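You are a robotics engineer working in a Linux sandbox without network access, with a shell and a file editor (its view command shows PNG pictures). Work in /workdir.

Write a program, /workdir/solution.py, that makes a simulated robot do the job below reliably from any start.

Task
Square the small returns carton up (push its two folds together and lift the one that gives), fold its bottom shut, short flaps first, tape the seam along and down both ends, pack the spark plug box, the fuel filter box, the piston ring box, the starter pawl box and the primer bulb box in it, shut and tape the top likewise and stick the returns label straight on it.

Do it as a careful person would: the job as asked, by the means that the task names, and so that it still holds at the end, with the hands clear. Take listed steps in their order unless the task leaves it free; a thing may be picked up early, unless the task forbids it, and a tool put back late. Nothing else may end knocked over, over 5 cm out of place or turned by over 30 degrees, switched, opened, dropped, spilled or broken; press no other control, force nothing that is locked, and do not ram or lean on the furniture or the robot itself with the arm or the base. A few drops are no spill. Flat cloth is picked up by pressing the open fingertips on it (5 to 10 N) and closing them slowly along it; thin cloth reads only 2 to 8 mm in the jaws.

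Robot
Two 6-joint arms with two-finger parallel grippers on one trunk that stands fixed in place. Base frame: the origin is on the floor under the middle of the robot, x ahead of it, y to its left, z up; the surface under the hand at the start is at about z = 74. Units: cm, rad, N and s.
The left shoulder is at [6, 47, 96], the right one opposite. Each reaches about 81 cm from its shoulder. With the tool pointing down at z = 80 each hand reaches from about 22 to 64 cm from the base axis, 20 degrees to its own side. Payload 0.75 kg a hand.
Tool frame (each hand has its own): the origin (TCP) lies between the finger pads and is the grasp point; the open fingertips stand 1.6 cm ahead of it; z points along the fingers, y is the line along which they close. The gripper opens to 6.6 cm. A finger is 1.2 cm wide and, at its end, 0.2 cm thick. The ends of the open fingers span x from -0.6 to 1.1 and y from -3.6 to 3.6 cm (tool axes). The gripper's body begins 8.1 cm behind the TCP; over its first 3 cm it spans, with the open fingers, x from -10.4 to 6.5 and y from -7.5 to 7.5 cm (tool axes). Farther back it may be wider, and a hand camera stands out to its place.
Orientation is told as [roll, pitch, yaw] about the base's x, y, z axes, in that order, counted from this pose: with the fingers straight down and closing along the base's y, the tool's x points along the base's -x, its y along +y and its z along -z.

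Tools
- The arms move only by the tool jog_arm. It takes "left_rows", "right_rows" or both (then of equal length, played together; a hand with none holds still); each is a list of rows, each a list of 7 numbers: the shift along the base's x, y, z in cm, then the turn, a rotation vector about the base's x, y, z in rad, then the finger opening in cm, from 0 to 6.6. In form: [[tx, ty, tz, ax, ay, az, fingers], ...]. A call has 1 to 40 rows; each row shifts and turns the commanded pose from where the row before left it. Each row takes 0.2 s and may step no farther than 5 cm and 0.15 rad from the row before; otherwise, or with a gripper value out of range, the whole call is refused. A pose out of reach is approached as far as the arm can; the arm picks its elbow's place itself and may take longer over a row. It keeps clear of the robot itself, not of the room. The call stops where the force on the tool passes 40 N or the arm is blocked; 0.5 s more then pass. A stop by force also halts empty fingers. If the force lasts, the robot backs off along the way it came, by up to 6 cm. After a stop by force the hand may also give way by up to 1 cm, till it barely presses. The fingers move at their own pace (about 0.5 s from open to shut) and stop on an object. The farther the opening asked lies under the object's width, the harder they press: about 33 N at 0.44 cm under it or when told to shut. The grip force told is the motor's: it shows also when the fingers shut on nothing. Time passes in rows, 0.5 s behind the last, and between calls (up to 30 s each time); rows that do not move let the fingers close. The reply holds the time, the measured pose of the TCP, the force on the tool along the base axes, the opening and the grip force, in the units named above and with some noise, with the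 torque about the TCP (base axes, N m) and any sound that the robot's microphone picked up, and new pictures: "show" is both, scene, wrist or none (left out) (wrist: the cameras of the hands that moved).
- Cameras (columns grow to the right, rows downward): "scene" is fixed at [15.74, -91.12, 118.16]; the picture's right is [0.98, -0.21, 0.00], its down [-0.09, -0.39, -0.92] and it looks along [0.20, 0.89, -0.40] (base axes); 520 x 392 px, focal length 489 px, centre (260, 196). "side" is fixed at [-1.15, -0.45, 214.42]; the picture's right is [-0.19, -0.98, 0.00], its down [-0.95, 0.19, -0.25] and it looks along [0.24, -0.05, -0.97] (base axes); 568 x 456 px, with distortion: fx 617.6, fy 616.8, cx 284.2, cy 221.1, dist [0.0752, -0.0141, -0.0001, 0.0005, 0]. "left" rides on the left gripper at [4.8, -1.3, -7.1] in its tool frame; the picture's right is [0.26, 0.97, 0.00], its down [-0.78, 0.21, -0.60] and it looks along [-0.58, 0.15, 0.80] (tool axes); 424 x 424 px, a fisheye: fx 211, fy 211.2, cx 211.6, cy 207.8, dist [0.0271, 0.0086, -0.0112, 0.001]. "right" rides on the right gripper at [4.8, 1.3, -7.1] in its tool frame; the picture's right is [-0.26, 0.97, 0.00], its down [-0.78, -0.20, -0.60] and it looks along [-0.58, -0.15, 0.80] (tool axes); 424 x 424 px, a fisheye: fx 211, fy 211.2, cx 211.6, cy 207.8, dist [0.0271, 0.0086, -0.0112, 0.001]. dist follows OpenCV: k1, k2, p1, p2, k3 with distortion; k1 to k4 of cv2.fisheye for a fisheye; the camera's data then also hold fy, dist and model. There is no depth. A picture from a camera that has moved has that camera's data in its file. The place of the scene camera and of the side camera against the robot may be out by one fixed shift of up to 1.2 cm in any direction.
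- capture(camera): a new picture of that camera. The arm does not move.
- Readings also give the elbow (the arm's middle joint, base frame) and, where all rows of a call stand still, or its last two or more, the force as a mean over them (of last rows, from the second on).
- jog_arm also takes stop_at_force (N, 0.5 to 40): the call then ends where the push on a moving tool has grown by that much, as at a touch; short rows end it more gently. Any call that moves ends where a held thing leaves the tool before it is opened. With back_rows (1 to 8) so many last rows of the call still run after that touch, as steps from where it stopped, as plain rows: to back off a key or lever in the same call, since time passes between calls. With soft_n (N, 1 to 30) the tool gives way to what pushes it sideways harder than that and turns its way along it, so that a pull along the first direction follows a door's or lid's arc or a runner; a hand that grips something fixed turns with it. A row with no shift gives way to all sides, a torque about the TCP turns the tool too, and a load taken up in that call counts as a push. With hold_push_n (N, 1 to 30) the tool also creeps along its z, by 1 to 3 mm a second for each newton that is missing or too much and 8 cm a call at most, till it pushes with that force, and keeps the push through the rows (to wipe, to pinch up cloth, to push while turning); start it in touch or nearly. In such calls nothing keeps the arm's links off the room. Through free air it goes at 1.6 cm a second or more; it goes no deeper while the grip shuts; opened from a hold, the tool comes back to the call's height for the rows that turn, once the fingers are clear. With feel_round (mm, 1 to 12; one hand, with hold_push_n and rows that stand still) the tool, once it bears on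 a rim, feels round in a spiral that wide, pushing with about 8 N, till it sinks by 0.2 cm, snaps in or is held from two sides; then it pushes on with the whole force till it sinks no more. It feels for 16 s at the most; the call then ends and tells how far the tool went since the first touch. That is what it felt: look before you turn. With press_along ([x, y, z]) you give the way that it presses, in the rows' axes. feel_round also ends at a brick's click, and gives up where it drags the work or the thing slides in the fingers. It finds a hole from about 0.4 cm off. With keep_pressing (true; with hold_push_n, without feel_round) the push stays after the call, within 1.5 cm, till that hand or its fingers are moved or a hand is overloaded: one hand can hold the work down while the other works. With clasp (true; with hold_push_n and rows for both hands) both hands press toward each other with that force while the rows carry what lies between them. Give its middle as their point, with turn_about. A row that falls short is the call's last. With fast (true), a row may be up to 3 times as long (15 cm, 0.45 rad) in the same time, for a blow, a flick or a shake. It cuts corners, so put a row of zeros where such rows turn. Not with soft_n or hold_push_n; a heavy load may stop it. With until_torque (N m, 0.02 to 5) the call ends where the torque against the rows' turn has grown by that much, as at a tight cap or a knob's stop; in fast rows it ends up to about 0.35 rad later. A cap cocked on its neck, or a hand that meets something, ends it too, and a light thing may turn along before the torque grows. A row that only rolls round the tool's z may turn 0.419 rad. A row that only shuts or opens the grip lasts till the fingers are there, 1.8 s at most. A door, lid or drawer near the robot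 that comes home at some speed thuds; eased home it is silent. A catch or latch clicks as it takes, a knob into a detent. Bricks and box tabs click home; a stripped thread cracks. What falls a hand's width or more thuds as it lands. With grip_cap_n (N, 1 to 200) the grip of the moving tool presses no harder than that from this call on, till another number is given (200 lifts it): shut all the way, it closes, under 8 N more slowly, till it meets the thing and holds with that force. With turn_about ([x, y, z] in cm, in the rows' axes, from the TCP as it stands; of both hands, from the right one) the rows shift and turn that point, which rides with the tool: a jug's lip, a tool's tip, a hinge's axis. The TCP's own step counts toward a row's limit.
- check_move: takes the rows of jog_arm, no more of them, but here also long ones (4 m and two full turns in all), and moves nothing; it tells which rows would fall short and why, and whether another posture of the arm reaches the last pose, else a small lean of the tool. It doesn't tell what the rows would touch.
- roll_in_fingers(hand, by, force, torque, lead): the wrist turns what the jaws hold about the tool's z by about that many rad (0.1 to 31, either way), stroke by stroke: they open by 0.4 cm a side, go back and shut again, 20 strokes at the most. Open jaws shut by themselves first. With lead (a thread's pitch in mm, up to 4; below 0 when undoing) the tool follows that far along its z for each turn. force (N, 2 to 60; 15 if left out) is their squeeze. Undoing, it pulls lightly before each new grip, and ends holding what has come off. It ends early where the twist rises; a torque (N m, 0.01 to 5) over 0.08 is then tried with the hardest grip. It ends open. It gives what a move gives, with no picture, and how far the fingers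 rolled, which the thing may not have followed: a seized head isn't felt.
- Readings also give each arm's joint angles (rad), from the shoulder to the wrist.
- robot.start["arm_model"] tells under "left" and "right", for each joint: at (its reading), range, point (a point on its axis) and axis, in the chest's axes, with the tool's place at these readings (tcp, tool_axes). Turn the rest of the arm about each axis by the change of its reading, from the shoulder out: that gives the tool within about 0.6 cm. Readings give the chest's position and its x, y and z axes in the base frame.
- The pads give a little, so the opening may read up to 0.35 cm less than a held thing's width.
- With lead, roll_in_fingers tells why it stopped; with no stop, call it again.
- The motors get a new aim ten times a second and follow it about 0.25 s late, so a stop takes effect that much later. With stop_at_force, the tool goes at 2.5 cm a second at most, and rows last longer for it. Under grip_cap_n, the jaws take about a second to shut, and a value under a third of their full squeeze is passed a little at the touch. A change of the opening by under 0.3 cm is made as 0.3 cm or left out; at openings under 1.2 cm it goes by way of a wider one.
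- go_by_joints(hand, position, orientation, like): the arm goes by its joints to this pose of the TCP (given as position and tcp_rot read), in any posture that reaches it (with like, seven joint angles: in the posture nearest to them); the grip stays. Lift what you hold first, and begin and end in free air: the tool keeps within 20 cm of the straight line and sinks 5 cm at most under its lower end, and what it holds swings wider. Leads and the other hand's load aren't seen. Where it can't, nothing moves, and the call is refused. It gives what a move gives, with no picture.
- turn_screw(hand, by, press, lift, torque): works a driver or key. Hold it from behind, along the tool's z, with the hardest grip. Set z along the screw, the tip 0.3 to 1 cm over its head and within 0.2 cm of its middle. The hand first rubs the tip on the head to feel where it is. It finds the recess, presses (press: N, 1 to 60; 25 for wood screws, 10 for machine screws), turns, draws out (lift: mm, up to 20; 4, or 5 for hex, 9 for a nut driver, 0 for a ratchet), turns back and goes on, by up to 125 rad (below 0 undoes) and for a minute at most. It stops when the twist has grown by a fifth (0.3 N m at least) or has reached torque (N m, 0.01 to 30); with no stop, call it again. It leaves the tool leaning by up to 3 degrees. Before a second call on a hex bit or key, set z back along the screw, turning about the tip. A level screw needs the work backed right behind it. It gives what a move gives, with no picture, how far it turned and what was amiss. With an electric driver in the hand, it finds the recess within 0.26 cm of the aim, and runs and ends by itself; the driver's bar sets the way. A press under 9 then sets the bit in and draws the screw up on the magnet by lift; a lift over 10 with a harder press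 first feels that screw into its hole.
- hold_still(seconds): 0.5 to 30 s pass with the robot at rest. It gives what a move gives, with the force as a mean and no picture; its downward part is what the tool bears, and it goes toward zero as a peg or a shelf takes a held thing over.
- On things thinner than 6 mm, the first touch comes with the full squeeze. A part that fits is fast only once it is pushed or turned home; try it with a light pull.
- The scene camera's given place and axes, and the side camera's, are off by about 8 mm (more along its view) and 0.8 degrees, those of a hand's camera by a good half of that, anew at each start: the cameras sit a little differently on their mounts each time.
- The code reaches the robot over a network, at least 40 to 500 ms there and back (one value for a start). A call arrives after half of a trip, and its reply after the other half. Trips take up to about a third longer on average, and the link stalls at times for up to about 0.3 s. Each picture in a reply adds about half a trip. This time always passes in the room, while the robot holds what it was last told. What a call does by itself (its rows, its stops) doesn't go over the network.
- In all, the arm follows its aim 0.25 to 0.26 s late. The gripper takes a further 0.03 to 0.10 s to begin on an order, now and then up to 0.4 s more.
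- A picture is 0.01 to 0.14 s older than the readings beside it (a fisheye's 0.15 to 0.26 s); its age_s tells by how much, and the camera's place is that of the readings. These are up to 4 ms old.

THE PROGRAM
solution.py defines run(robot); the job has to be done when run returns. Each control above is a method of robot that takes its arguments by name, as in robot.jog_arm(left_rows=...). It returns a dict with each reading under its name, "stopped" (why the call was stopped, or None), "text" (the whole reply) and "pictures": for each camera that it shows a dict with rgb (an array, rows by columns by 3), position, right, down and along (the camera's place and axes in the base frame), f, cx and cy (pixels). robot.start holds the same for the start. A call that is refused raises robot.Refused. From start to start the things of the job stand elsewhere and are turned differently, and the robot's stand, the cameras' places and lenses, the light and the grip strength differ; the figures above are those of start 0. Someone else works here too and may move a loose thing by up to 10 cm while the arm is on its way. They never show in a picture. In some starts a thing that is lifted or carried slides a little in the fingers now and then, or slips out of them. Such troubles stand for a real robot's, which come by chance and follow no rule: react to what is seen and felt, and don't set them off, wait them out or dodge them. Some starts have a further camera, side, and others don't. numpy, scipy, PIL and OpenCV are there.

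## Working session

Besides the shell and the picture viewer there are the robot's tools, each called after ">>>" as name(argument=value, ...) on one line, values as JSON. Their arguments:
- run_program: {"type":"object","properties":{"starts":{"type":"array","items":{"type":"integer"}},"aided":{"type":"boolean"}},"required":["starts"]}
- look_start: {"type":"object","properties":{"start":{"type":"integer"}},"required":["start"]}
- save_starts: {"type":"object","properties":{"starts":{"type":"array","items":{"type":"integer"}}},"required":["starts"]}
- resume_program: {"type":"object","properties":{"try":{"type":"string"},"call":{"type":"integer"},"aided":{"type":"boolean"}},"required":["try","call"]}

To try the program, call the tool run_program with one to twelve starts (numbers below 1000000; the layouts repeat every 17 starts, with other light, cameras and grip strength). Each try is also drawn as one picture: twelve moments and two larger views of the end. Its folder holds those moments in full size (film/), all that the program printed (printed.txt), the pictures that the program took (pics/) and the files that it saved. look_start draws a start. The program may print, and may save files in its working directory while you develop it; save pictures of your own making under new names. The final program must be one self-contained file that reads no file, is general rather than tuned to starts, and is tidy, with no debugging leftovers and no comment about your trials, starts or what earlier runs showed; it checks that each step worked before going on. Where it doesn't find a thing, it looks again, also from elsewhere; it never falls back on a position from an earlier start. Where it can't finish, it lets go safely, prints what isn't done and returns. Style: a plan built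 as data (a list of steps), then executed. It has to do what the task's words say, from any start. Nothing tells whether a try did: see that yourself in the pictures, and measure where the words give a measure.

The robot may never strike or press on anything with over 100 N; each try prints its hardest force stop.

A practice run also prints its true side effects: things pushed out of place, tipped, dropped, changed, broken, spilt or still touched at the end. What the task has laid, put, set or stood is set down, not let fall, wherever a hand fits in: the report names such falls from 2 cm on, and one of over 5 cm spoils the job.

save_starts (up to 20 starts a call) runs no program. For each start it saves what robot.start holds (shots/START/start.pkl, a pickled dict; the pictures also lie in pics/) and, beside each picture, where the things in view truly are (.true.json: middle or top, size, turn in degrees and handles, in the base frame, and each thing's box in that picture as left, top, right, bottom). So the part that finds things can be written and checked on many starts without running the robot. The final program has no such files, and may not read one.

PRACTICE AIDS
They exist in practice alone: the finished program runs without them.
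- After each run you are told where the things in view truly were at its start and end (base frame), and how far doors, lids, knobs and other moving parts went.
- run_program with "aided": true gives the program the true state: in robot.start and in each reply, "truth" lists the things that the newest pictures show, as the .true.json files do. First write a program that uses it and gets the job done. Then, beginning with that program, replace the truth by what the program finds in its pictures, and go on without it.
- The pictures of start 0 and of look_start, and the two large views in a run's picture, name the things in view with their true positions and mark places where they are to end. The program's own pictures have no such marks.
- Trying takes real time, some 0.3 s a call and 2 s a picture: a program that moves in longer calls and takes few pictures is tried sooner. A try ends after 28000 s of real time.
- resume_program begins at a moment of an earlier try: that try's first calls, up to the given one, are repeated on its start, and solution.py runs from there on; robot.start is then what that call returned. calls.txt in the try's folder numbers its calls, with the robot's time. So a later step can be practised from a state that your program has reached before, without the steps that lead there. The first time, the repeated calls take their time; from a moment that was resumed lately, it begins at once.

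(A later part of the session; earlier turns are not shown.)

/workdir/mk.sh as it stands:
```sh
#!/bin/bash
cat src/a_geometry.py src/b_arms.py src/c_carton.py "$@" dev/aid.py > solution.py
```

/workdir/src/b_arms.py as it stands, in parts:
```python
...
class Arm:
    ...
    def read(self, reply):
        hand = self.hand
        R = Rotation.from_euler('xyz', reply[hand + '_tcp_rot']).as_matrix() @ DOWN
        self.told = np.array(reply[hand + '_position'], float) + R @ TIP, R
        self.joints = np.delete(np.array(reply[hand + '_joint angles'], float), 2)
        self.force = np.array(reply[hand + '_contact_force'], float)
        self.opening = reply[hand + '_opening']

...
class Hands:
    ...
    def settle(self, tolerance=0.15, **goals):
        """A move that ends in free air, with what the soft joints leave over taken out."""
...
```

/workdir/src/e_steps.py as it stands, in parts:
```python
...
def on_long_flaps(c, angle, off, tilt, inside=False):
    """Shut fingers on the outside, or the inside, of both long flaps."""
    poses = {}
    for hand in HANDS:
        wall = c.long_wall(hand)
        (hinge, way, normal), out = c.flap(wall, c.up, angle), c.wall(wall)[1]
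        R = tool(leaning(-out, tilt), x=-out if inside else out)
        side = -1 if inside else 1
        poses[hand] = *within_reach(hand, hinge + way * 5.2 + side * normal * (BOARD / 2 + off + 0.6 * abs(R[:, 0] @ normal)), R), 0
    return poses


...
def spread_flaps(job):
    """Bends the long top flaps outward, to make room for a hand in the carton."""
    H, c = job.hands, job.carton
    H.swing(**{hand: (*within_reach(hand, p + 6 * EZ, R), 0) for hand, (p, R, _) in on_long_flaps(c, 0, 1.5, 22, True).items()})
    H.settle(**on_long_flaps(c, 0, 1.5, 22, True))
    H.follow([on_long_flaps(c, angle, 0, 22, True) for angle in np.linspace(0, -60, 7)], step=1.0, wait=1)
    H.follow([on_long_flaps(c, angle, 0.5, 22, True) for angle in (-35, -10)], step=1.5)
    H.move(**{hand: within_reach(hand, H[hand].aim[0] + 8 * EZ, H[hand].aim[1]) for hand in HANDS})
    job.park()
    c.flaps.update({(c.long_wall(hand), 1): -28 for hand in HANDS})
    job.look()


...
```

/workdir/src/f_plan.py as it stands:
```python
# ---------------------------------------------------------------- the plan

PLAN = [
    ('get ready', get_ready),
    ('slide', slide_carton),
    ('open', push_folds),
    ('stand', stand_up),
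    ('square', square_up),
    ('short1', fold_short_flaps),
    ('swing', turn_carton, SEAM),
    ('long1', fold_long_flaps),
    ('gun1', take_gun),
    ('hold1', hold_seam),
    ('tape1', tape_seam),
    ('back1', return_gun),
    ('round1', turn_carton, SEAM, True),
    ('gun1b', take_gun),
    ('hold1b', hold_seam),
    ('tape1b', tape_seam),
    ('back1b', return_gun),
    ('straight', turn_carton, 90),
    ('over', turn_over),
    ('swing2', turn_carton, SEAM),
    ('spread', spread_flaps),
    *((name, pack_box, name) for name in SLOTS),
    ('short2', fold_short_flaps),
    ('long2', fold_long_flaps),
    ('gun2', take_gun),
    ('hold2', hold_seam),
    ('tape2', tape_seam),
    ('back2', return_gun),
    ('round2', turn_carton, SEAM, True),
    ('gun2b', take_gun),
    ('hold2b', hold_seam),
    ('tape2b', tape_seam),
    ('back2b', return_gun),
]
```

>>> run_program(starts=[0], aided=true)

```text
start 0: the program ran to its end; ended at 574 s after 289 calls; force stops 1, the hardest at 44 N; side effects: rt carton front top is still touched; picture: runs/049_start0/film.png
truly, at the start (base frame, cm): spark plug box middle [31.5, 33.1, 75.3], turned 164.0 degrees; small returns carton inside top [40.7, 3.6, 82.0], turned -96.0 degrees; fuel filter box middle [41.8, 29.2, 75.7], turned -172.0 degrees; piston ring box middle [31.1, -32.0, 75.0], turned -162.0 degrees; starter pawl box middle [32.7, -45.3, 75.2], turned -3.0 degrees; primer bulb box middle [44.4, -26.8, 75.6], turned -94.0 degrees; returns label middle [57.4, 33.2, 81.5], turned -53.0 degrees; small returns carton left bottom flap middle [37.0, 7.5, 75.0], turned to 0.0 degrees (shut 90.0, open 0.0); small returns carton back bottom flap middle [34.8, -10.9, 75.3], turned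 to 0.0 degrees (shut 90.0, open 0.0); small returns carton left wall middle [45.4, 6.7, 75.0], turned to 2.0 degrees (shut 90.0, open 0.0); small returns carton right bottom flap middle [34.8, -14.4, 74.6], turned to -0.0 degrees (shut 90.0, open 0.0); small returns carton front bottom flap middle [36.2, 4.0, 74.4], turned to 0.0 degrees (shut 90.0, open 0.0); small returns carton back wall middle [43.6, -11.8, 75.3], turned to 178.0 degrees (shut 90.0, open 0.0); small returns carton right wall middle [43.3, -15.3, 74.6], turned to 2.0 degrees (shut 90.0, open 0.0); small returns carton left top flap middle [53.9, 5.8, 75.0], turned to 0.0 degrees (shut 90.0, open 0.0); label feeder middle [59.5, 34.8, 77.7], turned -53.0 degrees
truly, at the end (base frame, cm): small returns carton middle [32.9, -1.1, 79.4], turned 122.0 degrees; spark plug box middle [31.5, 33.1, 75.3], turned 164.0 degrees; small returns carton inside top [39.4, 3.0, 75.0], turned 122.0 degrees; fuel filter box middle [41.9, 31.6, 75.7], turned -173.0 degrees; piston ring box middle [31.1, -32.0, 75.0], turned -162.0 degrees; starter pawl box middle [32.7, -45.3, 75.2], turned -3.0 degrees; primer bulb box middle [44.4, -26.8, 75.6], turned -94.0 degrees; returns label middle [57.4, 33.2, 81.5], turned -53.0 degrees; small returns carton back top flap middle [45.6, 7.6, 88.3], turned to -0.0 degrees (shut 90.0, open 0.0); small returns carton front top flap middle [33.0, -1.1, 88.3], turned to 1.1 degrees (shut 90.0, open 0.0); small returns carton back wall middle [45.6, 7.6, 79.5], turned to 92.4 degrees (shut 90.0, open 0.0); small returns carton right top flap middle [33.3, 12.7, 87.9], turned to -0.0 degrees (shut 90.0, open 0.0); small returns carton left top flap middle [45.2, -6.2, 87.9],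 turned to 0.0 degrees (shut 90.0, open 0.0); small returns carton right wall middle [33.3, 12.7, 79.4], turned to 87.6 degrees (shut 90.0, open 0.0); small returns carton back bottom flap middle [42.4, 5.5, 74.4], turned to 90.2 degrees (shut 90.0, open 0.0); small returns carton left wall middle [45.2, -6.2, 79.4], turned to 87.6 degrees (shut 90.0, open 0.0)
truly, parts that move: small returns carton left bottom flap turns from 90 (shut) to 0 (open) degrees: 0 at the start, 0 to 153.1 on the way, 90.2 at the end; small returns carton back bottom flap turns from 90 (shut) to 0 (open) degrees: 0 at the start, 0 to 90.4 on the way, 90.2 at the end; small returns carton left wall turns from 90 (shut) to 0 (open) degrees: 2 at the start, 2 to 130.5 on the way, 87.6 at the end; small returns carton right bottom flap turns from 90 (shut) to 0 (open) degrees: -0 at the start, -0 to 151.4 on the way, 90 at the end; small returns carton front bottom flap turns from 90 (shut) to 0 (open) degrees: 0 at the start, 0 to 90.4 on the way, 90.3 at the end; small returns carton back wall turns from 90 (shut) to 0 (open) degrees: 178 at the start, 49.5 to 178 on the way, 92.4 at the end; small returns carton right wall turns from 90 (shut) to 0 (open) degrees: 2 at the start, 2 to 130.5 on the way, 87.6 at the end; small returns carton left top flap turns from 90 (shut) to 0 (open) degrees: 0 at the start, 0 to 0 on the way, 0 at the end
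2 -15.3  97.3] e[0. 0. 0.] r1 lag1.9 F[ 0  0 -2] o3.45  
#265 l[ 29.3  20.6 106.2] e[-0.1 -0.  -0.3] r1 lag1.6 F[ 2 -1 -1] o6.60 r[ 29.3 -15.6 106.4] e[-0.1  0.  -0.1] r0 lag1.1 F[2 2 1] o6.55  
   CARTON#269 [38.1  2.6 79.4] x az -91.4 el -0.0 z [  0   0 100] angle 87.6 fb90 ft1 rb90 bb90 bt0 lb90 fit 0.06 
== over: call 270 t548
#271 l[38.5 18.4 91.1] e[0.3 0.1 0.1] r1 lag1.0 F[-4  1  1] o0.00 r[ 38.4 -13.2  91.3] e[ 0.5 -0.1  0.3] r1 lag0.6 F[-3 -1  0] o0.00  
#272 l[38.1 16.1 82.1] e[-0.2 -0.2  0.2] r1 lag0.9 F[-2  2  2] o0.00 r[ 37.8 -11.1  82. ] e[-0.1 -0.   0.1] r0 lag0.6 F[-3 -2  2] o0.00  
#273 l[38.3 16.4 81.9] e[ 0.   0.1 -0.1] r0 lag0.9 F[-3  1  1] o0.00  
#274 l[38.5 14.1 82. ] e[0.2 0.3 0.1] r0 lag0.9 F[-3  6  3] o0.00 r[37.7 -8.8 82.1] e[-0.1 -0.2  0.1] r0 lag0.7 F[-5 -6  4] o0.00  
#275 l[33.3 12.  81.9] e[ 0.2 -0.  -0. ] r1 lag0.9 F[-1  3  2] o0.00 r[45.7 -7.7 82.1] e[ 0.7 -0.7  0.2] r1 lag1.1 F[ 1 -5  1] o0.00  
#276 l[31.4 14.7 82.2] e[ 0.3 -0.2  0.2] r1 lag1.5 F[ 3 -2 -3] o0.00 r[46.8 -9.9 82.2] e[-0.2  0.   0.3] r1 lag0.7 F[-4 -1  2] o0.00  
#277 l[30.7 15.8 90.8] e[ 0.2  0.  -0.1] r0 lag1.9 F[ 0  0 -3] o0.00 r[ 47.4 -10.6  91.1] e[-0.1  0.2  0.2] r1 lag2.6 F[-1  0 -3] o0.00  
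#278 l[ 29.8  21.  106.3] e[ 0.4  0.4 -0.2] r2 lag1.6 F[ 1  0 -3] o6.59 r[ 29.3 -15.5 106.1] e[-0.1  0.1 -0.4] r1 lag1.1 F[4 3 2] o6.59  
   CARTON#282 [39.3  3.  79.4] x az -57.5 el -0.0 z [  0   0 100] angle 87.6 fb90 ft1 rb90 bb90 bt0 lb90 fit 0.07 
== swing2: call 283 t564
#284 l[43.7  6.4 96.2] e[-0.   0.2  0.5] r1 lag1.1 F[-8  6 -2] o0.00 r[34.8 -0.2 96.3] e[-0.1  0.   0.6] r1 lag0.6 F[-3 -5 -2] o0.00  
#285 l[43.9  6.2 90.6] e[ 0.2 -0.   1. ] r1 lag0.4 F[-8  8  6] o0.00 r[35.4  0.2 91.5] e[0.5 0.4 1.8] r3 lag1.7 F[ 2  3 18] o0.00  
#286 l[43.6  6.1 90.7] e[-0.1 -0.1  1. ] r1 lag1.3 F[-2  0 15] o0.00 r[35.3  0.1 91.5] e[0.4 0.3 1.8] r2 lag3.7 F[ 4  4 28] o0.00  
#287 l[43.6  6.  90.5] e[-0.1 -0.2  0.8] r1 lag1.9 F[ 3 -3  1] o0.00 r[35.1  0.2 91.6] e[0.2 0.4 1.9] r2 lag5.6 F[-1  0  0] o0.00 stopped in row 2 (right hand): the force on the tool passed its limit at 44 N (the readings are from after the stop); the commanded pose is now the measured one 
#288 l[43.7  6.  90.5] e[0.1 0.  0.1] r0 lag1.3 F[-6  5 -1] o0.00  
#289 r[35.   0.1 91.3] e[-0.1 -0.1 -0.1] r0 lag1.0 F[ 4  2 14] o0.00  
FAILED spread stopped in row 2 (right hand): the force on the tool passed its limit at 44 N (the readings are from after the stop); the commanded pose is now the measured one
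```

```bash
cd /workdir && grep -E '^==|CARTON|held|FAILED|WARN|heard|stopped' runs/049_start0/printed.txt | cut -c1-260
```

```text
   CARTON#4 [44.3 -4.3 74.8] x az 84.4 el 0.1 z [100 -10   0] angle 2.0  fit 0.10 
== get ready: call 5 t1
   CARTON#14 [39.7 -0.3 74.8] x az 91.1 el 0.0 z [100   2   0] angle 2.0  fit 0.07 
== slide: call 15 t14
   CARTON#26 [40.  -1.4 80.2] x az 91.3 el 0.9 z [100   2   0] angle 46.7  fit 0.07 
   CARTON#31 [39.8  1.1 84. ] x az 91.1 el 10.1 z [100   2   1] angle 103.6  fit 0.13 
== open: call 32 t32
   CARTON#41 [40.9  1.9 86.8] x az 79.8 el -0.0 z [   0    0 -100] angle 71.5  fit 0.06 
== stand: call 42 t50
   CARTON#54 [38.3  2.7 86.8] x az 63.5 el 0.0 z [   0    0 -100] angle 95.4  fit 0.07 
== square: call 55 t104
   CARTON#69 [38.3  2.9 86.8] x az 62.9 el -0.0 z [   0    0 -100] angle 89.8 rb92 lb93 fit 0.07 
== short1: call 70 t155
   CARTON#82 [39.3  2.7 86.8] x az 121.2 el 0.0 z [   0    0 -100] angle 87.4 rb91 lb92 fit 0.07 
== swing: call 83 t173
   CARTON#95 [39.   2.8 86.8] x az 120.7 el 0.1 z [   0    0 -100] angle 87.4 fb48 rb91 bb53 lb92 fit 0.06 
== long1: call 96 t219
   held [20.6  3.7 -1.4] [-0.2 -2.2 -0.5]
== gun1: call 112 t250
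== hold1: call 117 t257
#123 r[ 57.1 -23.6  95.9] e[ 0.6 -1.1  0.3] r2 lag1.6 F[ 2 -5 -1] o2.17  heard: rip
#126 r[ 57.1 -23.6  98. ] e[ 0.5 -1.1  0.4] r3 lag1.5 F[ 3 -6  0] o2.17  heard: rip
#129 r[ 57.  -23.7  99.9] e[ 0.5 -1.1  0.4] r2 lag1.5 F[ 3 -6 -1] o2.17  heard: rip
#133 r[ 49.8 -11.4 113. ] e[ 0.  -0.3  1.4] r2 lag0.3 F[ 2 -1  4] o2.17  heard: rip
#134 r[ 43.    0.2 112.9] e[ 0.2 -0.4  2. ] r3 lag0.4 F[-1 -5  2] o2.17  heard: rip, rip, rip, rip
#135 r[ 48.9  -9.6 117.9] e[-0.   0.1  0.1] r0 lag3.2 F[ 4  4 -4] o2.17  heard: snap
== tape1: call 138 t305
   held [20.6  3.7 -1.5] [-1.  -2.3 -0.4]
== back1: call 150 t334
   CARTON#163 [38.9  2.6 86.8] x az 48.1 el -0.1 z [   0    0 -100] angle 87.6 fb90 rb91 bb90 lb92 fit 0.05 
   CARTON#175 [38.4  3.2 86.8] x az -46.4 el -0.0 z [   0    0 -100] angle 87.6 fb90 rb91 bb90 lb92 fit 0.06 
   CARTON#187 [38.7  3.  86.8] x az -57.5 el -0.1 z [   0    0 -100] angle 87.6 fb90 rb91 bb90 lb92 fit 0.07 
== round1: call 188 t385
   held [20.5  3.5 -1.4] [-1.2 -2.1 -1. ]
== gun1b: call 207 t414
== hold1b: call 211 t421
#217 r[ 57.7 -23.3  95.7] e[ 0.8 -1.5  0.3] r2 lag2.0 F[ 5 -7 -1] o2.18  heard: rip
#220 r[ 57.6 -23.2  97.7] e[ 0.7 -1.4  0.2] r2 lag1.9 F[ 4 -6 -1] o2.18  heard: rip
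#223 r[ 57.6 -23.2  99.5] e[ 0.7 -1.4  0.2] r2 lag1.9 F[ 4 -5 -1] o2.20  heard: rip
#224 r[ 57.8 -23.4  99.3] e[-0.1 -0.  -0. ] r0 lag1.8 F[-4 -1 -3] o2.20  heard: rip
#227 r[ 50.  -10.9 112.6] e[ 0.1 -0.2  1.2] r3 lag0.3 F[2 0 5] o2.17  heard: rip
#228 r[ 42.9   0.4 112.7] e[ 0.4 -0.5  2. ] r4 lag0.5 F[-1 -4  5] o2.17  heard: rip, rip, rip, rip
#229 r[ 49.   -9.3 117.6] e[ 0.1 -0.1 -0.1] r1 lag3.1 F[ 4  4 -4] o2.17  heard: snap
== tape1b: call 232 t469
   held [20.5  3.9 -1.4] [ 0.6 -1.7  0.1]
== back1b: call 243 t496
   CARTON#255 [39.2  2.9 86.8] x az -87.6 el -0.1 z [   0    0 -100] angle 87.6 fb90 rb91 bb90 lb92 fit 0.06 
== straight: call 256 t512
   CARTON#269 [38.1  2.6 79.4] x az -91.4 el -0.0 z [  0   0 100] angle 87.6 fb90 ft1 rb90 bb90 bt0 lb90 fit 0.06 
== over: call 270 t548
   CARTON#282 [39.3  3.  79.4] x az -57.5 el -0.0 z [  0   0 100] angle 87.6 fb90 ft1 rb90 bb90 bt0 lb90 fit 0.07 
== swing2: call 283 t564
#287 l[43.6  6.  90.5] e[-0.1 -0.2  0.8] r1 lag1.9 F[ 3 -3  1] o0.00 r[35.1  0.2 91.6] e[0.2 0.4 1.9] r2 lag5.6 F[-1  0  0] o0.00 stopped in row 2 (right hand): the force on the tool passed its limit at 44 N (the readings are from after the stop); the commande
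FAILED spread stopped in row 2 (right hand): the force on the tool passed its limit at 44 N (the readings are from after the stop); the commanded pose is now the measured one
```

View /workdir/runs/049_start0/film.png

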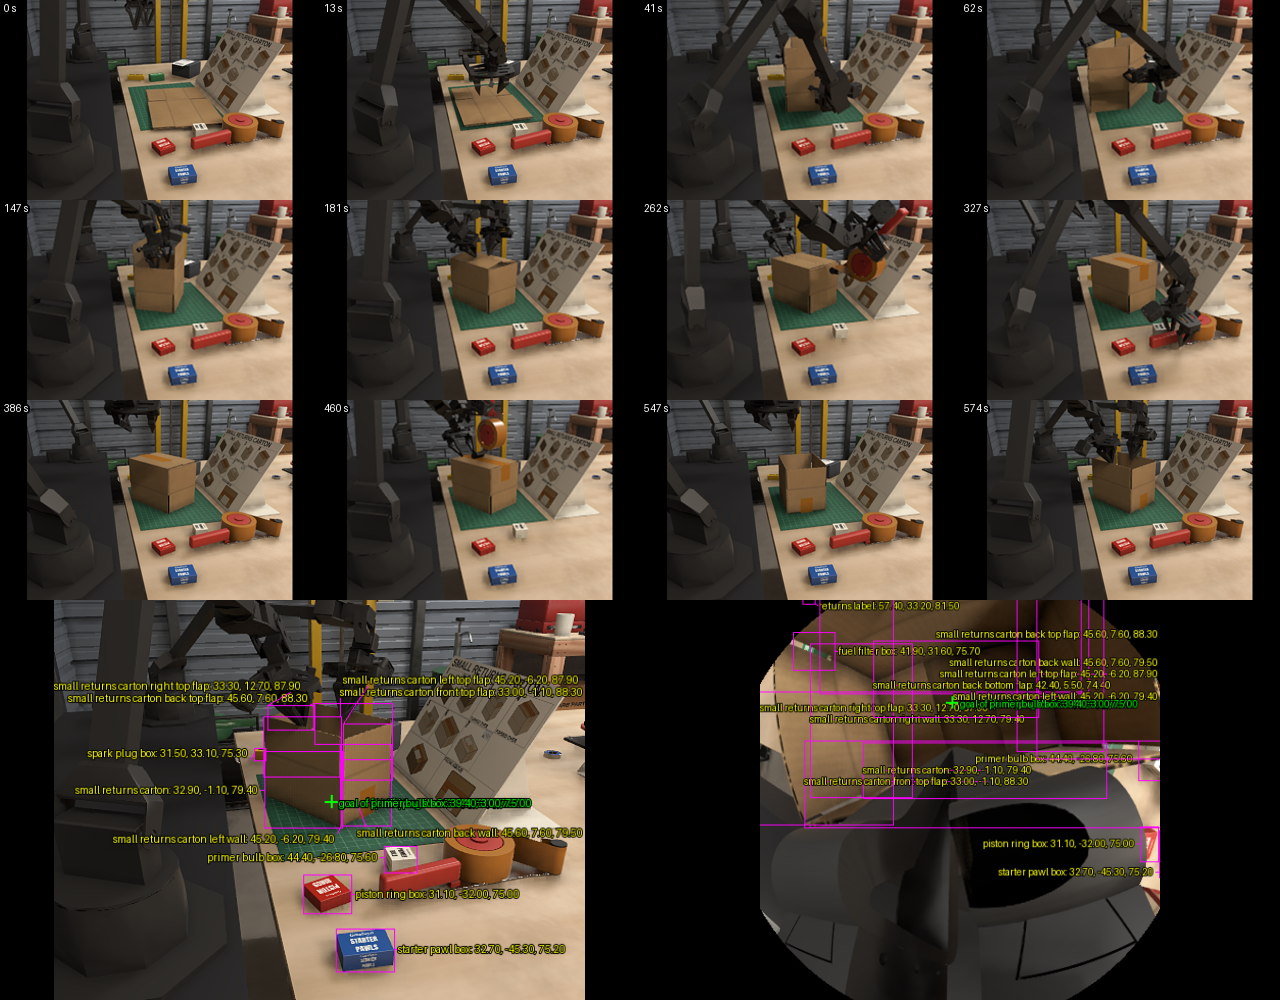

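```bash
cd /workdir && ls runs/049_start0/pics | grep png | tr '\n' ' '; cat mont.py | head -40
```

```text
000_left.png 000_right.png 000_scene.png 000_side.png 001_left.png 002_right.png 003_scene.png 004_side.png 013_left.png 014_right.png 015_scene.png 016_side.png 027_left.png 028_right.png 029_scene.png 030_side.png 033_left.png 034_right.png 035_scene.png 036_side.png 045_left.png 046_right.png 047_scene.png 048_side.png 062_left.png 063_right.png 064_scene.png 065_side.png 080_left.png 081_right.png 082_scene.png 083_side.png 094_left.png 095_right.png 096_scene.png 097_side.png 109_left.png 110_right.png 111_scene.png 112_side.png 130_scene.png 163_scene.png 184_left.png 185_right.png 186_scene.png 187_side.png 196_left.png 197_right.png 198_scene.png 199_side.png 208_left.png 209_right.png 210_scene.png 211_side.png 213_scene.png 214_side.png 215_scene.png 216_left.png 217_right.png 231_scene.png 261_scene.png 280_left.png 281_right.png 282_scene.png 283_side.png 295_left.png 296_right.png 297_scene.png 298_side.png 308_left.png 309_right.png 310_scene.png 311_side.png import sys,cv2,numpy as np,glob,os
# usage: mont.py run scale cols item...   item = name[:x0,y0,x1,y1]; name like 006_scene or glob; -> view/a.png
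run,sc,cols=sys.argv[1],float(sys.argv[2]),int(sys.argv[3])
d=glob.glob(f'/workdir/runs/{int(run):03d}_*')[0]
ims=[]
for it in sys.argv[4:]:
    crop=None;sl=None
    if ':' in it: it,c=it.split(':'); crop=list(map(int,c.split(',')))
    if '@' in it: it,sl=it.split('@')
    fs=sorted(glob.glob(it+'.png' if it.startswith('/') else f'{d}/{it}.png' if '/' in it else f'{d}/pics/{it}.png'))
    if sl: fs=eval('fs['+sl.replace('~',':')+']'); fs=[fs] if isinstance(fs,str) else fs
    if not fs: print('missing',it)
    for f in fs:
        im=cv2.imread(f)
        if crop: im=im[crop[1]:crop[3],crop[0]:crop[2]]
        im=cv2.resize(im,None,fx=sc,fy=sc,interpolation=cv2.INTER_CUBIC if sc>1 else cv2.INTER_AREA)
        cv2.putText(im,f.split('/')[-1][:-4],(3,14),0,0.5,(0,255,255),1)
        ims.append(im)
H=max(i.shape[0] for i in ims);W=max(i.shape[1] for i in ims)
rows=(len(ims)+cols-1)//cols
M=np.zeros((H*rows,W*min(cols,len(ims)),3),np.uint8)
for k,i in enumerate(ims): M[k//cols*H:k//cols*H+i.shape[0],k%cols*W:k%cols*W+i.shape[1]]=i
cv2.imwrite('/workdir/view/a.png',M); print(M.shape)
```

```bash
cd /workdir && python mont.py 49 1.6 3 187_side:130,60,430,320 211_side:130,60,430,320 283_side:130,60,430,320 186_scene:120,80,420,340 210_scene:120,80,420,340 282_scene:120,80,420,340
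```

```text
(832, 1440, 3)
```

View /workdir/view/a.png

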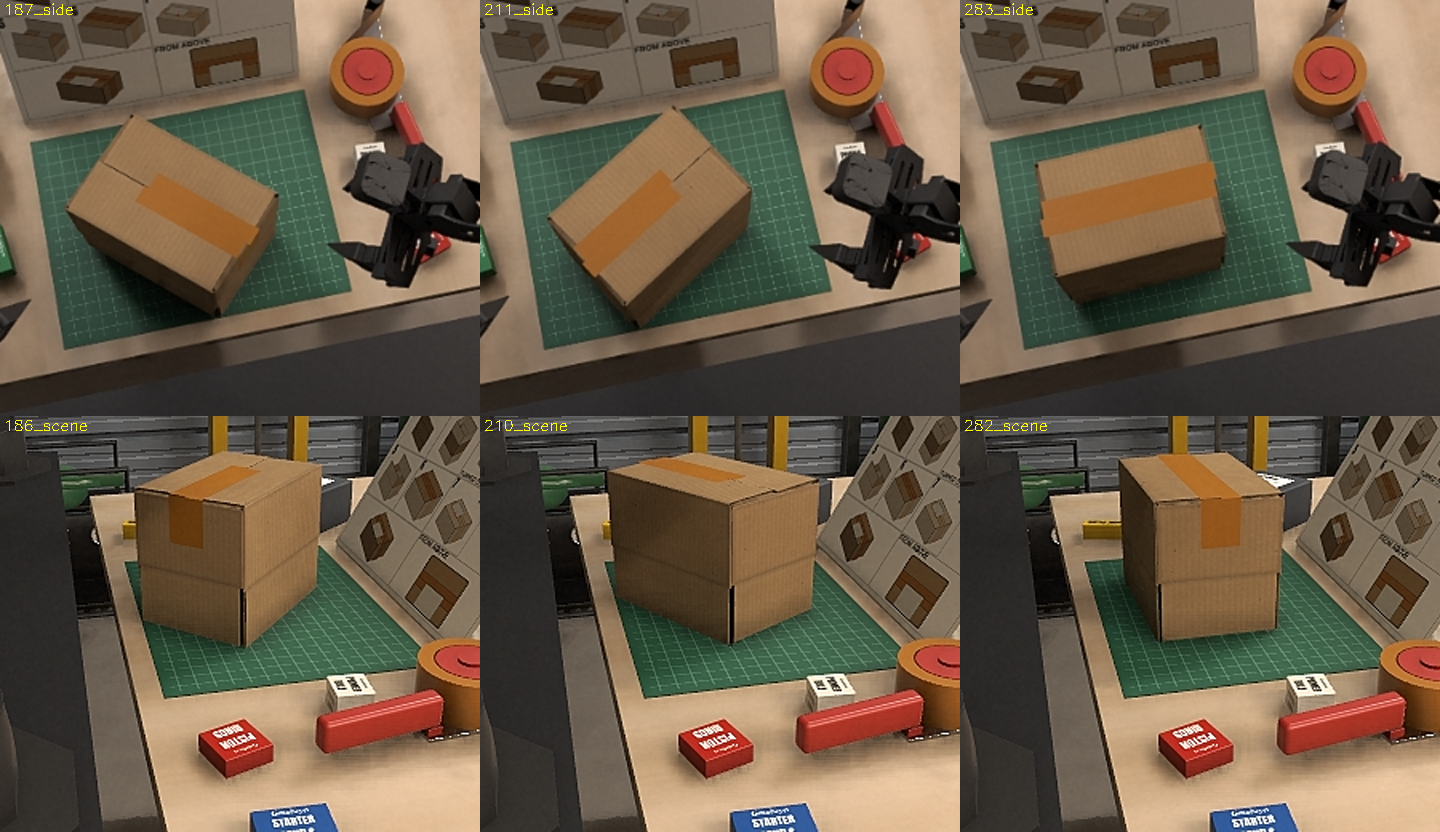

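```bash
cd /workdir && python - <<'E'
s=open('src/e_steps.py').read()
s=s.replace("on_long_flaps(c, 0, 1.5, 22, True).items()})\n    H.settle(**on_long_flaps(c, 0, 1.5, 22, True))","on_long_flaps(c, 0, 3, 22, True).items()})\n    H.settle(**on_long_flaps(c, 0, 3, 22, True))")
s=s.replace("hinge + way * 5.2 + side","hinge + way * (5.8 if inside else 5.2) + side")
open('src/e_steps.py','w').write(s)
E
sed -i "s/^STOP = .*/STOP = 'spark plug box'/" dev/aid.py
./mk.sh dev/truth_eyes.py src/e_steps.py src/f_plan.py
```

```text
(no output)
```

>>> resume_program(try="049_start0", call=283, aided=true)

```text
start 0: the program ran to its end; ended at 743 s after 134 calls; force stops 0; side effects: none; picture: runs/050_start0/film.png
truly, at the start (base frame, cm): spark plug box middle [31.5, 33.1, 75.3], turned 164.0 degrees; small returns carton inside top [40.7, 3.6, 82.0], turned -96.0 degrees; fuel filter box middle [41.8, 29.2, 75.7], turned -172.0 degrees; piston ring box middle [31.1, -32.0, 75.0], turned -162.0 degrees; starter pawl box middle [32.7, -45.3, 75.2], turned -3.0 degrees; primer bulb box middle [44.4, -26.8, 75.6], turned -94.0 degrees; returns label middle [57.4, 33.2, 81.5], turned -53.0 degrees; small returns carton left bottom flap middle [37.0, 7.5, 75.0], turned to 0.0 degrees (shut 90.0, open 0.0); small returns carton back bottom flap middle [34.8, -10.9, 75.3], turned to 0.0 degrees (shut 90.0, open 0.0); small returns carton left wall middle [45.4, 6.7, 75.0], turned to 2.0 degrees (shut 90.0, open 0.0); small returns carton right bottom flap middle [34.8, -14.4, 74.6], turned to -0.0 degrees (shut 90.0, open 0.0); small returns carton front bottom flap middle [36.2, 4.0, 74.4], turned to 0.0 degrees (shut 90.0, open 0.0); small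 returns carton back wall middle [43.6, -11.8, 75.3], turned to 178.0 degrees (shut 90.0, open 0.0); small returns carton right wall middle [43.3, -15.3, 74.6], turned to 2.0 degrees (shut 90.0, open 0.0); small returns carton left top flap middle [53.9, 5.8, 75.0], turned to 0.0 degrees (shut 90.0, open 0.0); label feeder middle [59.5, 34.8, 77.7], turned -53.0 degrees
truly, at the end (base frame, cm): small returns carton middle [32.6, -2.3, 79.4], turned 122.0 degrees; spark plug box middle [36.4, 2.5, 77.5], turned -149.0 degrees; small returns carton inside top [39.1, 1.8, 75.0], turned 122.0 degrees; fuel filter box middle [38.3, -2.4, 76.6], turned -147.0 degrees; piston ring box middle [45.4, 0.1, 75.9], turned -146.0 degrees; starter pawl box middle [39.2, 9.2, 76.1], turned 34.0 degrees; primer bulb box middle [42.0, 4.8, 76.2], turned -149.0 degrees; returns label middle [57.4, 33.2, 81.5], turned -53.0 degrees; small returns carton right top flap middle [33.0, 11.5, 87.9], turned to -0.0 degrees (shut 90.0, open 0.0); small returns carton front top flap middle [31.4, -3.1, 88.0], turned to -22.7 degrees (shut 90.0, open 0.0); small returns carton left top flap middle [45.0, -7.4, 87.9], turned to 0.0 degrees (shut 90.0, open 0.0); small returns carton back top flap middle [46.8, 7.3, 87.9], turned to -26.9 degrees (shut 90.0, open 0.0); small returns carton right wall middle [33.0, 11.5, 79.4], turned to 87.6 degrees (shut 90.0, open 0.0); small returns carton left wall middle [45.0, -7.4, 79.4], turned to 87.6 degrees (shut 90.0, open 0.0); small returns carton back wall middle [45.3, 6.4, 79.4], turned to 92.4 degrees (shut 90.0, open 0.0); small returns carton right bottom flap middle [35.2, 8.3, 74.8], turned to 90.0 degrees (shut 90.0, open 0.0)
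truly, parts that move: small returns carton left bottom flap turns from 90 (shut) to 0 (open) degrees: 0 at the start, 0 to 153.1 on the way, 89.9 at the end; small returns carton back bottom flap turns from 90 (shut) to 0 (open) degrees: 0 at the start, 0 to 90.4 on the way, 90.1 at the end; small returns carton left wall turns from 90 (shut) to 0 (open) degrees: 2 at the start, 2 to 130.5 on the way, 87.6 at the end; small returns carton right bottom flap turns from 90 (shut) to 0 (open) degrees: -0 at the start, -0 to 151.4 on the way, 90 at the end; small returns carton front bottom flap turns from 90 (shut) to 0 (open) degrees: 0 at the start, 0 to 90.4 on the way, 90.3 at the end; small returns carton back wall turns from 90 (shut) to 0 (open) degrees: 178 at the start, 49.5 to 178 on the way, 92.4 at the end; small returns carton right wall turns from 90 (shut) to 0 (open) degrees: 2 at the start, 2 to 130.5 on the way, 87.6 at the end; small returns carton left top flap turns from 90 (shut) to 0 (open) degrees: 0 at the start, 0 to 0 on the way, 0 at the end
e 87.6 fb90 ft-22 rb90 bb90 bt-26 lb90 fit 0.06 
== primer bulb box: call 373 t682
#376 l[41.2 31.5 85.6] e[ 0.  -0.   0.1] r2 lag0.8 F[-5  2  0] o5.80  
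#377 l[41.4 31.5 78.9] e[ 0.2 -0.  -0.1] r0 lag0.5 F[0 0 1] o5.80  
#378 l[41.  31.6 78.9] e[-0.2  0.1 -0.1] r1 lag2.1 F[ 6 -2 -2] o5.80  
#379 l[41.1 31.6 79.1] e[-0.1  0.1  0.1] r0 lag2.4 F[ 1  0 -2] o5.80  
#380 l[41.3 31.4 75.9] e[ 0.  -0.1  0.4] r0 lag0.4 F[1 0 2] o5.80  
#381 l[41.1 31.5 75.5] e[-0.1 -0.  -0. ] r0 lag0.5 F[0 0 2] o5.80  
#382 l[41.2 31.5 75.5] e[-0. -0. -0.] r0 lag0.5 F[ 3 -1  9] o3.68  
#383 l[40.8 31.7 95.5] e[-0.4  0.2 -0. ] r0 lag2.2 F[ 0  0 -3] o3.68  
#384 l[42.4  5.5 95.8] e[-0.1  0.3 -0.1] r1 lag1.3 F[-6  5 -2] o3.68  
#385 l[40.2  1.8 87.9] e[-0.  -0.1  0.1] r1 lag0.8 F[ 0 -1  1] o3.68  
#386 l[37.1 -2.7 77.2] e[-0.1 -0.3  0.2] r0 lag1.3 F[-4  5  1] o3.68  
#387 l[37.2 -3.  77.3] e[ 0.  -0.5  0.2] r1 lag1.1 F[ 1 -2  1] o4.68  
#388 l[42.3  5.1 95.9] e[-0.2 -0.1 -0. ] r0 lag3.3 F[ 0 -1 -3] o4.68  
#389 l[ 29.5  20.5 106.7] e[ 0.  -0.1  0.2] r1 lag1.1 F[ 3 -2  2] o6.58  
   CARTON#393 [38.7  2.5 79.4] x az -58.0 el -0.0 z [  0   0 100] angle 87.6 fb90 ft-22 rb90 bb90 bt-26 lb90 fit 0.06 
== fuel filter box: call 394 t711
#397 l[30.3 33.2 84.5] e[-0.  -0.2 -0.2] r1 lag0.7 F[-3  1  0] o4.58  
#398 l[30.5 33.3 78.4] e[ 0.1 -0.1  0.2] r0 lag0.3 F[ 1 -1  2] o4.58  
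#399 l[30.3 33.5 78.2] e[-0.  0. -0.] r0 lag0.2 F[1 0 2] o4.58  
#400 l[30.4 33.6 74.6] e[ 0.   0.2 -0.1] r1 lag0.6 F[-1  0  2] o4.58  
#401 l[30.2 33.3 74.6] e[-0.1 -0.1 -0.1] r1 lag1.5 F[ 2 -1 -4] o4.58  
#402 l[30.3 33.6 74.7] e[-0.   0.1  0. ] r1 lag1.5 F[ 2 -1 -4] o4.58  
#403 l[30.4 33.4 74.7] e[ 0. -0.  0.] r0 lag1.5 F[ 4 -1 -4] o4.58  
#404 l[30.4 33.4 74.7] e[ 0.  -0.1  0. ] r0 lag1.5 F[ 2 -1  0] o2.50  
#405 l[30.  33.4 94.6] e[-0.4  0.  -0.1] r2 lag1.7 F[ 0 -1 -3] o2.50  
#406 l[42.2  5.2 95.6] e[-0.7  0.2  0.5] r2 lag1.2 F[-6  6 -2] o2.50  
#407 l[39.3  3.7 86.6] e[-0.2  0.2 -0.3] r1 lag1.2 F[-7  7  0] o2.50  
#408 l[39.4  3.5 87. ] e[-0.1 -0.   0.1] r0 lag1.2 F[-7  6 -1] o2.50  
#409 l[35.2  1.  76.9] e[ 0.3 -0.7  0.9] r1 lag0.3 F[ 2  0 10] o2.50  
#410 l[35.   1.2 76.1] e[ 0.1 -0.5  0.1] r1 lag0.7 F[-1  3  3] o3.47  
#411 l[42.9  5.  95.3] e[0.  0.  0.2] r0 lag3.3 F[ 4 -4  0] o3.48  
#412 l[ 29.8  19.9 107.5] e[ 0.4 -0.7  1. ] r1 lag1.1 F[ 2 -3  1] o6.59  
   CARTON#416 [39.   2.  79.4] x az -57.7 el -0.0 z [  0   0 100] angle 87.6 fb90 ft-22 rb90 bb90 bt-26 lb90 fit 0.08 
== spark plug box: call 417 t743
```

```bash
cd /workdir && cut -c1-150 runs/050_start0/printed.txt | head -95; ls runs/050_start0/pics | grep png | tr '\n' ' '; python mont.py 50 2.2 3 '*_side@-1:190,90,400,300' '*_left@-1:107,20,317,230' '*_right@-1:107,20,317,230'
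```

```text
resumed after swing2 00564.10_29_22_107_28_-17_107.pkl 00564.20_29_22_107_28_-17_107
#284 l[42.5  5.7 96.8] e[0.  0.3 0.5] r1 lag1.1 F[-7  6 -3] o0.00 r[36.   0.6 96.9] e[-0.1 -0.   0.6] r1 lag0.7 F[-3 -5 -2] o0.00  
#285 l[42.6  5.4 90.4] e[0.2 0.  0.1] r0 lag1.1 F[-7  6 -1] o0.00 r[36.1  0.7 90.3] e[-0.   0.1 -0. ] r0 lag0.4 F[1 1 3] o0.00  
#286 l[42.2  5.4 89.9] e[-0.2 -0.  -0.3] r0 lag3.0 F[ 5 -4  0] o0.00  
#287 l[42.5  5.4 91. ] e[ 0.  -0.   0.7] r1 lag3.1 F[ 6 -6 -1] o0.00  
#288 l[42.5  5.4 90. ] e[ 0.1  0.  -0.3] r0 lag0.7 F[ 2 -1  2] o0.00  
#289 l[49.2  9.2 88.3] e[-0.4 -0.7  0.4] r1 lag1.1 F[-7  0  4] o0.00 r[29.5 -3.7 88.9] e[0.5 0.2 0.9] r1 lag0.9 F[5 7 3] o0.00  
#290 l[45.4  7.1 90.3] e[-0.  -0.2 -0.1] r0 lag3.2 F[ 7 -4 -1] o0.00 r[33.1 -1.3 90.4] e[-0.1 -0.   0. ] r0 lag0.6 F[-2 -5  0] o0.00  
#291 l[45.3  7.3 98. ] e[-0.1  0.  -0.4] r1 lag3.4 F[ 2 -1 -2] o0.00 r[33.2 -1.3 98.3] e[ 0.   0.  -0.1] r0 lag2.5 F[ 0  0 -2] o0.00  
#292 l[ 29.4  20.6 106.1] e[-0.   0.  -0.4] r1 lag1.1 F[ 3 -1  1] o6.60 r[ 29.5 -15.7 106.3] e[ 0.1 -0.1 -0.2] r0 lag0.9 F[1 3 3] o6.55  
   CARTON#296 [38.7  2.5 79.4] x az -58.1 el -0.0 z [  0   0 100] angle 87.6 fb90 ft-22 rb90 bb90 bt-26 lb90 fit 0.08 
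== spread: call 297 t586
#300 r[ 31.  -31.6  84.7] e[-0.1  0.4  0.2] r1 lag0.3 F[0 1 3] o6.55  
#301 r[ 31.  -32.3  78. ] e[-0.1 -0.3 -0. ] r1 lag0.2 F[-1  1  1] o6.55  
#302 r[ 30.9 -31.9  78. ] e[-0.2  0.1 -0.1] r1 lag0.2 F[-1 -1  1] o6.55  
#303 r[ 31.  -32.1  78. ] e[-0.1 -0.1 -0. ] r0 lag0.9 F[ 0  1 -1] o6.55  
#304 r[ 31.  -31.9  78.2] e[-0.1  0.1  0.1] r0 lag1.0 F[ 0  1 -2] o6.55  
#305 r[ 31.  -32.1  74.6] e[-0.1 -0.1  0. ] r0 lag0.4 F[-1 -2  2] o6.55  
#306 r[ 30.9 -32.1  74.5] e[-0.2 -0.1 -0.1] r0 lag0.5 F[-2 -2  3] o6.55  
#307 r[ 31.1 -32.   74.7] e[0.  0.  0.1] r0 lag1.1 F[ 2  1 -1] o6.55  
#308 r[ 31.2 -31.9  74.7] e[0.1 0.1 0.2] r1 lag1.0 F[ 1  1 -1] o4.99  
WARN right [ 31.1 -32.   77.4] margin 0.45 [ 0.6  0.3  2.6 -2.4  0.2  2.7] [ 0.6  0.1  2.6 -1.7  0.1  2. ]
WARN right [ 31.1 -32.   80.3] margin 0.46 [ 0.6  0.1  2.6 -1.7  0.1  2. ] [ 0.6 -0.   2.6 -0.8  0.2  1.1]
#309 r[ 31.1 -32.   94.5] e[-0.  -0.  -0.1] r0 lag1.0 F[ 0  0 -2] o4.99  
#310 r[34.6  0.3 94.8] e[-0.3 -0.2 -0.1] r1 lag1.1 F[-3 -7 -1] o4.99  
#311 r[39.4  0.3 87.3] e[ 0.1 -0.   0.3] r0 lag1.0 F[-3 -5  0] o4.99  
#312 r[39.4  0.4 87.2] e[0.1 0.1 0.2] r0 lag0.5 F[2 1 2] o4.99  
#313 r[39.2  0.2 86.8] e[-0.1 -0.1 -0.2] r0 lag0.6 F[-2 -4  1] o4.99  
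#314 r[39.4  0.2 86.9] e[ 0.1 -0.1 -0.1] r0 lag2.8 F[ 2  4 -2] o4.99  
#315 r[45.4  0.3 76.8] e[0.2 0.2 0.3] r0 lag1.1 F[-4 -6  2] o4.99  
#316 r[45.5  0.3 76.9] e[0.3 0.2 0.3] r0 lag1.0 F[-2 -3  1] o6.08  
#317 r[35.   0.6 95.1] e[0.1 0.1 0.2] r1 lag2.8 F[-1 -1 -2] o6.08  
#318 r[ 29.6 -15.3 106.6] e[0.2 0.3 0.1] r0 lag1.0 F[3 3 2] o6.59  
   CARTON#322 [38.7  2.5 79.4] x az -58.1 el -0.0 z [  0   0 100] angle 87.6 fb90 ft-22 rb90 bb90 bt-26 lb90 fit 0.08 
== piston ring box: call 323 t620
#326 r[ 32.5 -45.5  84.6] e[-0.5 -0.2  0.1] r0 lag0.2 F[-1  1  3] o6.19  
WARN right [ 33.  -45.3  78. ] margin 0.37 [ 0.1 -0.1  2.7 -0.6  0.1  0.8] [ 0.1  0.   2.7 -2.   0.1  2.1]
#327 r[ 33.1 -45.2  78.5] e[-0.   0.4  0.1] r1 lag0.4 F[1 1 0] o6.19  
#328 r[ 32.7 -44.9  77.7] e[-0.3  0.4 -0.3] r1 lag0.2 F[ 1 -1  1] o6.19  
#329 r[ 32.7 -44.9  77.7] e[-0.3  0.4 -0.3] r1 lag0.1 F[0 0 2] o6.19  
#330 r[ 32.9 -45.5  78.1] e[-0.1 -0.2  0. ] r0 lag0.8 F[ 4  0 -2] o6.19  
#331 r[ 32.9 -45.6  78.2] e[-0.1 -0.2  0.1] r0 lag0.7 F[ 3  1 -2] o6.19  
#332 r[ 32.8 -45.1  78. ] e[-0.2  0.2 -0. ] r0 lag0.4 F[-4  0  0] o6.19  
#333 r[ 32.8 -45.1  78. ] e[-0.2  0.2 -0. ] r0 lag0.4 F[-3  0  0] o6.19  
#334 r[ 32.9 -45.4  78. ] e[-0.  -0.1 -0. ] r0 lag0.5 F[-3  1  1] o6.19  
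#335 r[ 33.1 -45.5  78.1] e[ 0.1 -0.2  0. ] r0 lag0.3 F[-2 -1  2] o6.19  
#336 r[ 32.9 -45.4  74.6] e[-0.  -0.1  0.1] r0 lag0.5 F[-2  0  2] o6.19  
#337 r[ 33.2 -45.5  74.6] e[ 0.2 -0.2  0. ] r1 lag0.4 F[-2 -1  2] o4.02  
WARN right [ 33.  -45.3  80.3] margin 0.38 [ 0.1  0.1  2.7 -2.3  0.1  2.5] [ 0.1 -0.1  2.7 -0.6  0.1  0.8]
#338 r[ 32.9 -45.3  94.4] e[-0.1  0.1 -0.2] r0 lag1.2 F[ 0  0 -4] o4.02  
#339 r[34.9 -0.3 94.7] e[-0.2 -0.2 -0.1] r1 lag1.2 F[-3 -5 -1] o4.00  
#340 r[37.1  4.  87.1] e[0.1 0.2 0.2] r1 lag1.2 F[-3 -4 -1] o4.00  
#341 r[36.9  3.7 86.8] e[-0.1 -0.1 -0.1] r0 lag2.0 F[ 2  4 -1] o4.00  
#342 r[39.4  9.  76.5] e[-0.1 -0.   0.1] r0 lag1.3 F[-4 -6  2] o4.00  
#343 r[39.4  9.2 76.5] e[-0.   0.1  0.1] r0 lag1.2 F[-4 -6  0] o5.11  
#344 r[34.9 -0.1 94.8] e[-0.3  0.   0. ] r0 lag2.3 F[3 5 0] o5.11  
#345 r[ 29.4 -15.8 106.4] e[-0.1 -0.2 -0.1] r0 lag1.0 F[3 3 2] o6.60  
   CARTON#349 [38.7  2.5 79.4] x az -58.0 el -0.0 z [  0   0 100] angle 87.6 fb90 ft-22 rb90 bb90 bt-26 lb90 fit 0.06 
== starter pawl box: call 350 t655
#353 r[ 44.3 -26.4  85.4] e[-0.1  0.4  0.1] r0 lag0.7 F[-4  0  0] o6.01  
#354 r[ 44.5 -27.1  78.9] e[ 0.1 -0.3  0.1] r0 lag0.2 F[1 0 2] o6.01  
#355 r[ 44.3 -26.7  78.8] e[-0.1  0.1 -0. ] r1 lag1.5 F[ 4  1 -2] o6.01  
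#356 r[ 44.4 -26.9  79. ] e[-0.  -0.1  0.2] r0 lag2.0 F[-1  0 -2] o6.01  
#357 r[ 44.5 -26.6  78.9] e[0.1 0.2 0.1] r0 lag0.2 F[-1 -1  1] o6.01  
#358 r[ 44.2 -26.6  75.2] e[-0.2  0.2 -0.1] r0 lag0.5 F[-1  0  2] o6.01  
#359 r[ 44.5 -26.8  75.4] e[ 0.1 -0.   0.1] r0 lag2.1 F[ 3  1 -3] o6.01  
#360 r[ 44.6 -26.8  75.5] e[ 0.2 -0.   0.2] r0 lag2.0 F[0 0 2] o3.80  
#361 r[ 44.2 -27.1  95.3] e[-0.2 -0.3 -0. ] r1 lag2.1 F[ 0  0 -2] o3.80  
#362 r[35.4  0.5 95.8] e[-0.1 -0.   0.2] r1 lag1.1 F[-4 -5  0] o3.80  
#363 r[38.8  2.3 87.4] e[ 0.2 -0.1 -0. ] r0 lag1.2 F[-3 -5  1] o3.80  
#364 r[38.6  2.5 87.5] e[0.  0.1 0. ] r0 lag2.9 F[ 2  5 -1] o3.80  
#365 r[42.7  5.  76.7] e[-0.   0.1  0.2] r0 lag1.2 F[-5 -6  2] o3.80  
#366 r[42.7  5.1 76.7] e[0.  0.2 0.2] r0 lag1.2 F[-3 -2  2] o4.89  
#367 r[35.4  0.3 95.4] e[-0.1 -0.1 -0.3] r0 lag2.7 F[ 2  4 -1] o4.89  
#368 r[ 29.2 -15.6 106.4] e[-0.3  0.1 -0.1] r0 lag1.0 F[2 3 1] o6.59  
   CARTON#372 [38.7  2.5 79.4] x az -58.0 el -0.0 z [  0   0 100] angle 87.6 fb90 ft-22 rb90 bb90 bt-26 lb90 fit 0.06 
== primer bulb box: call 373 t682
#376 l[41.2 31.5 85.6] e[ 0.  -0.   0.1] r2 lag0.8 F[-5  2  0] o5.80  
#377 l[41.4 31.5 78.9] e[ 0.2 -0.  -0.1] r0 lag0.5 F[0 0 1] o5.80  
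#378 l[41.  31.6 78.9] e[-0.2  0.1 -0.1] r1 lag2.1 F[ 6 -2 -2] o5.80  
#379 l[41.1 31.6 79.1] e[-0.1  0.1  0.1] r0 lag2.4 F[ 1  0 -2] o5.80  
#380 l[41.3 31.4 75.9] e[ 0.  -0.1  0.4] r0 lag0.4 F[1 0 2] o5.80  
#381 l[41.1 31.5 75.5] e[-0.1 -0.  -0. ] r0 lag0.5 F[0 0 2] o5.80  
#382 l[41.2 31.5 75.5] e[-0. -0. -0.] r0 lag0.5 F[ 3 -1  9] o3.68  
#383 l[40.8 31.7 95.5] e[-0.4  0.2 -0. ] r0 lag2.2 F[ 0  0 -3] o3.68  
#384 l[42.4  5.5 95.8] e[-0.1  0.3 -0.1] r1 lag1.3 F[-6  5 -2] o3.68  
#385 l[40.2  1.8 87.9] e[-0.  -0.1  0.1] r1 lag0.8 F[ 0 -1  1] o3.68  
#386 l[37.1 -2.7 77.2] e[-0.1 -0.3  0.2] r0 lag1.3 F[-4  5  1] o3.68  
#387 l[37.2 -3.  77.3] e[ 0.  -0.5  0.2] r1 lag1.1 F[ 1 -2  1] o4.68  
#388 l[42.3  5.1 95.9] e[-0.2 -0.1 -0. ] r0 lag3.3 F[ 0 -1 -3] o4.68  
#389 l[ 29.5  20.5 106.7] e[ 0.  -0.1  0.2] r1 lag1.1 F[ 3 -2  2] o6.58  
   CARTON#393 [38.7  2.5 79.4] x az -58.0 el -0.0 z [  0   0 100] angle 87.6 fb90 ft-22 rb90 bb90 bt-26 lb90 fit 0.06 
== fuel filter box: call 394 t711
#397 l[30.3 33.2 84.5] e[-0.  -0.2 -0.2] r1 lag0.7 F[-3  1  0] o4.58  
#398 l[30.5 33.3 78.4] e[ 0.1 -0.1  0.2] r0 lag0.3 F[ 1 -1  2] o4.58  
329_left.png 330_right.png 331_scene.png 332_side.png 334_scene.png 335_side.png 356_left.png 357_right.png 358_scene.png 359_side.png 361_scene.png 362_side.png 384_left.png 385_right.png 386_scene.png 387_side.png 389_scene.png 390_side.png 407_left.png 408_right.png 409_scene.png 410_side.png 412_scene.png 413_side.png 428_left.png 429_right.png 430_scene.png 431_side.png 433_scene.png 434_side.png 451_left.png 452_right.png 453_scene.png 454_side.png (462, 1386, 3)
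```

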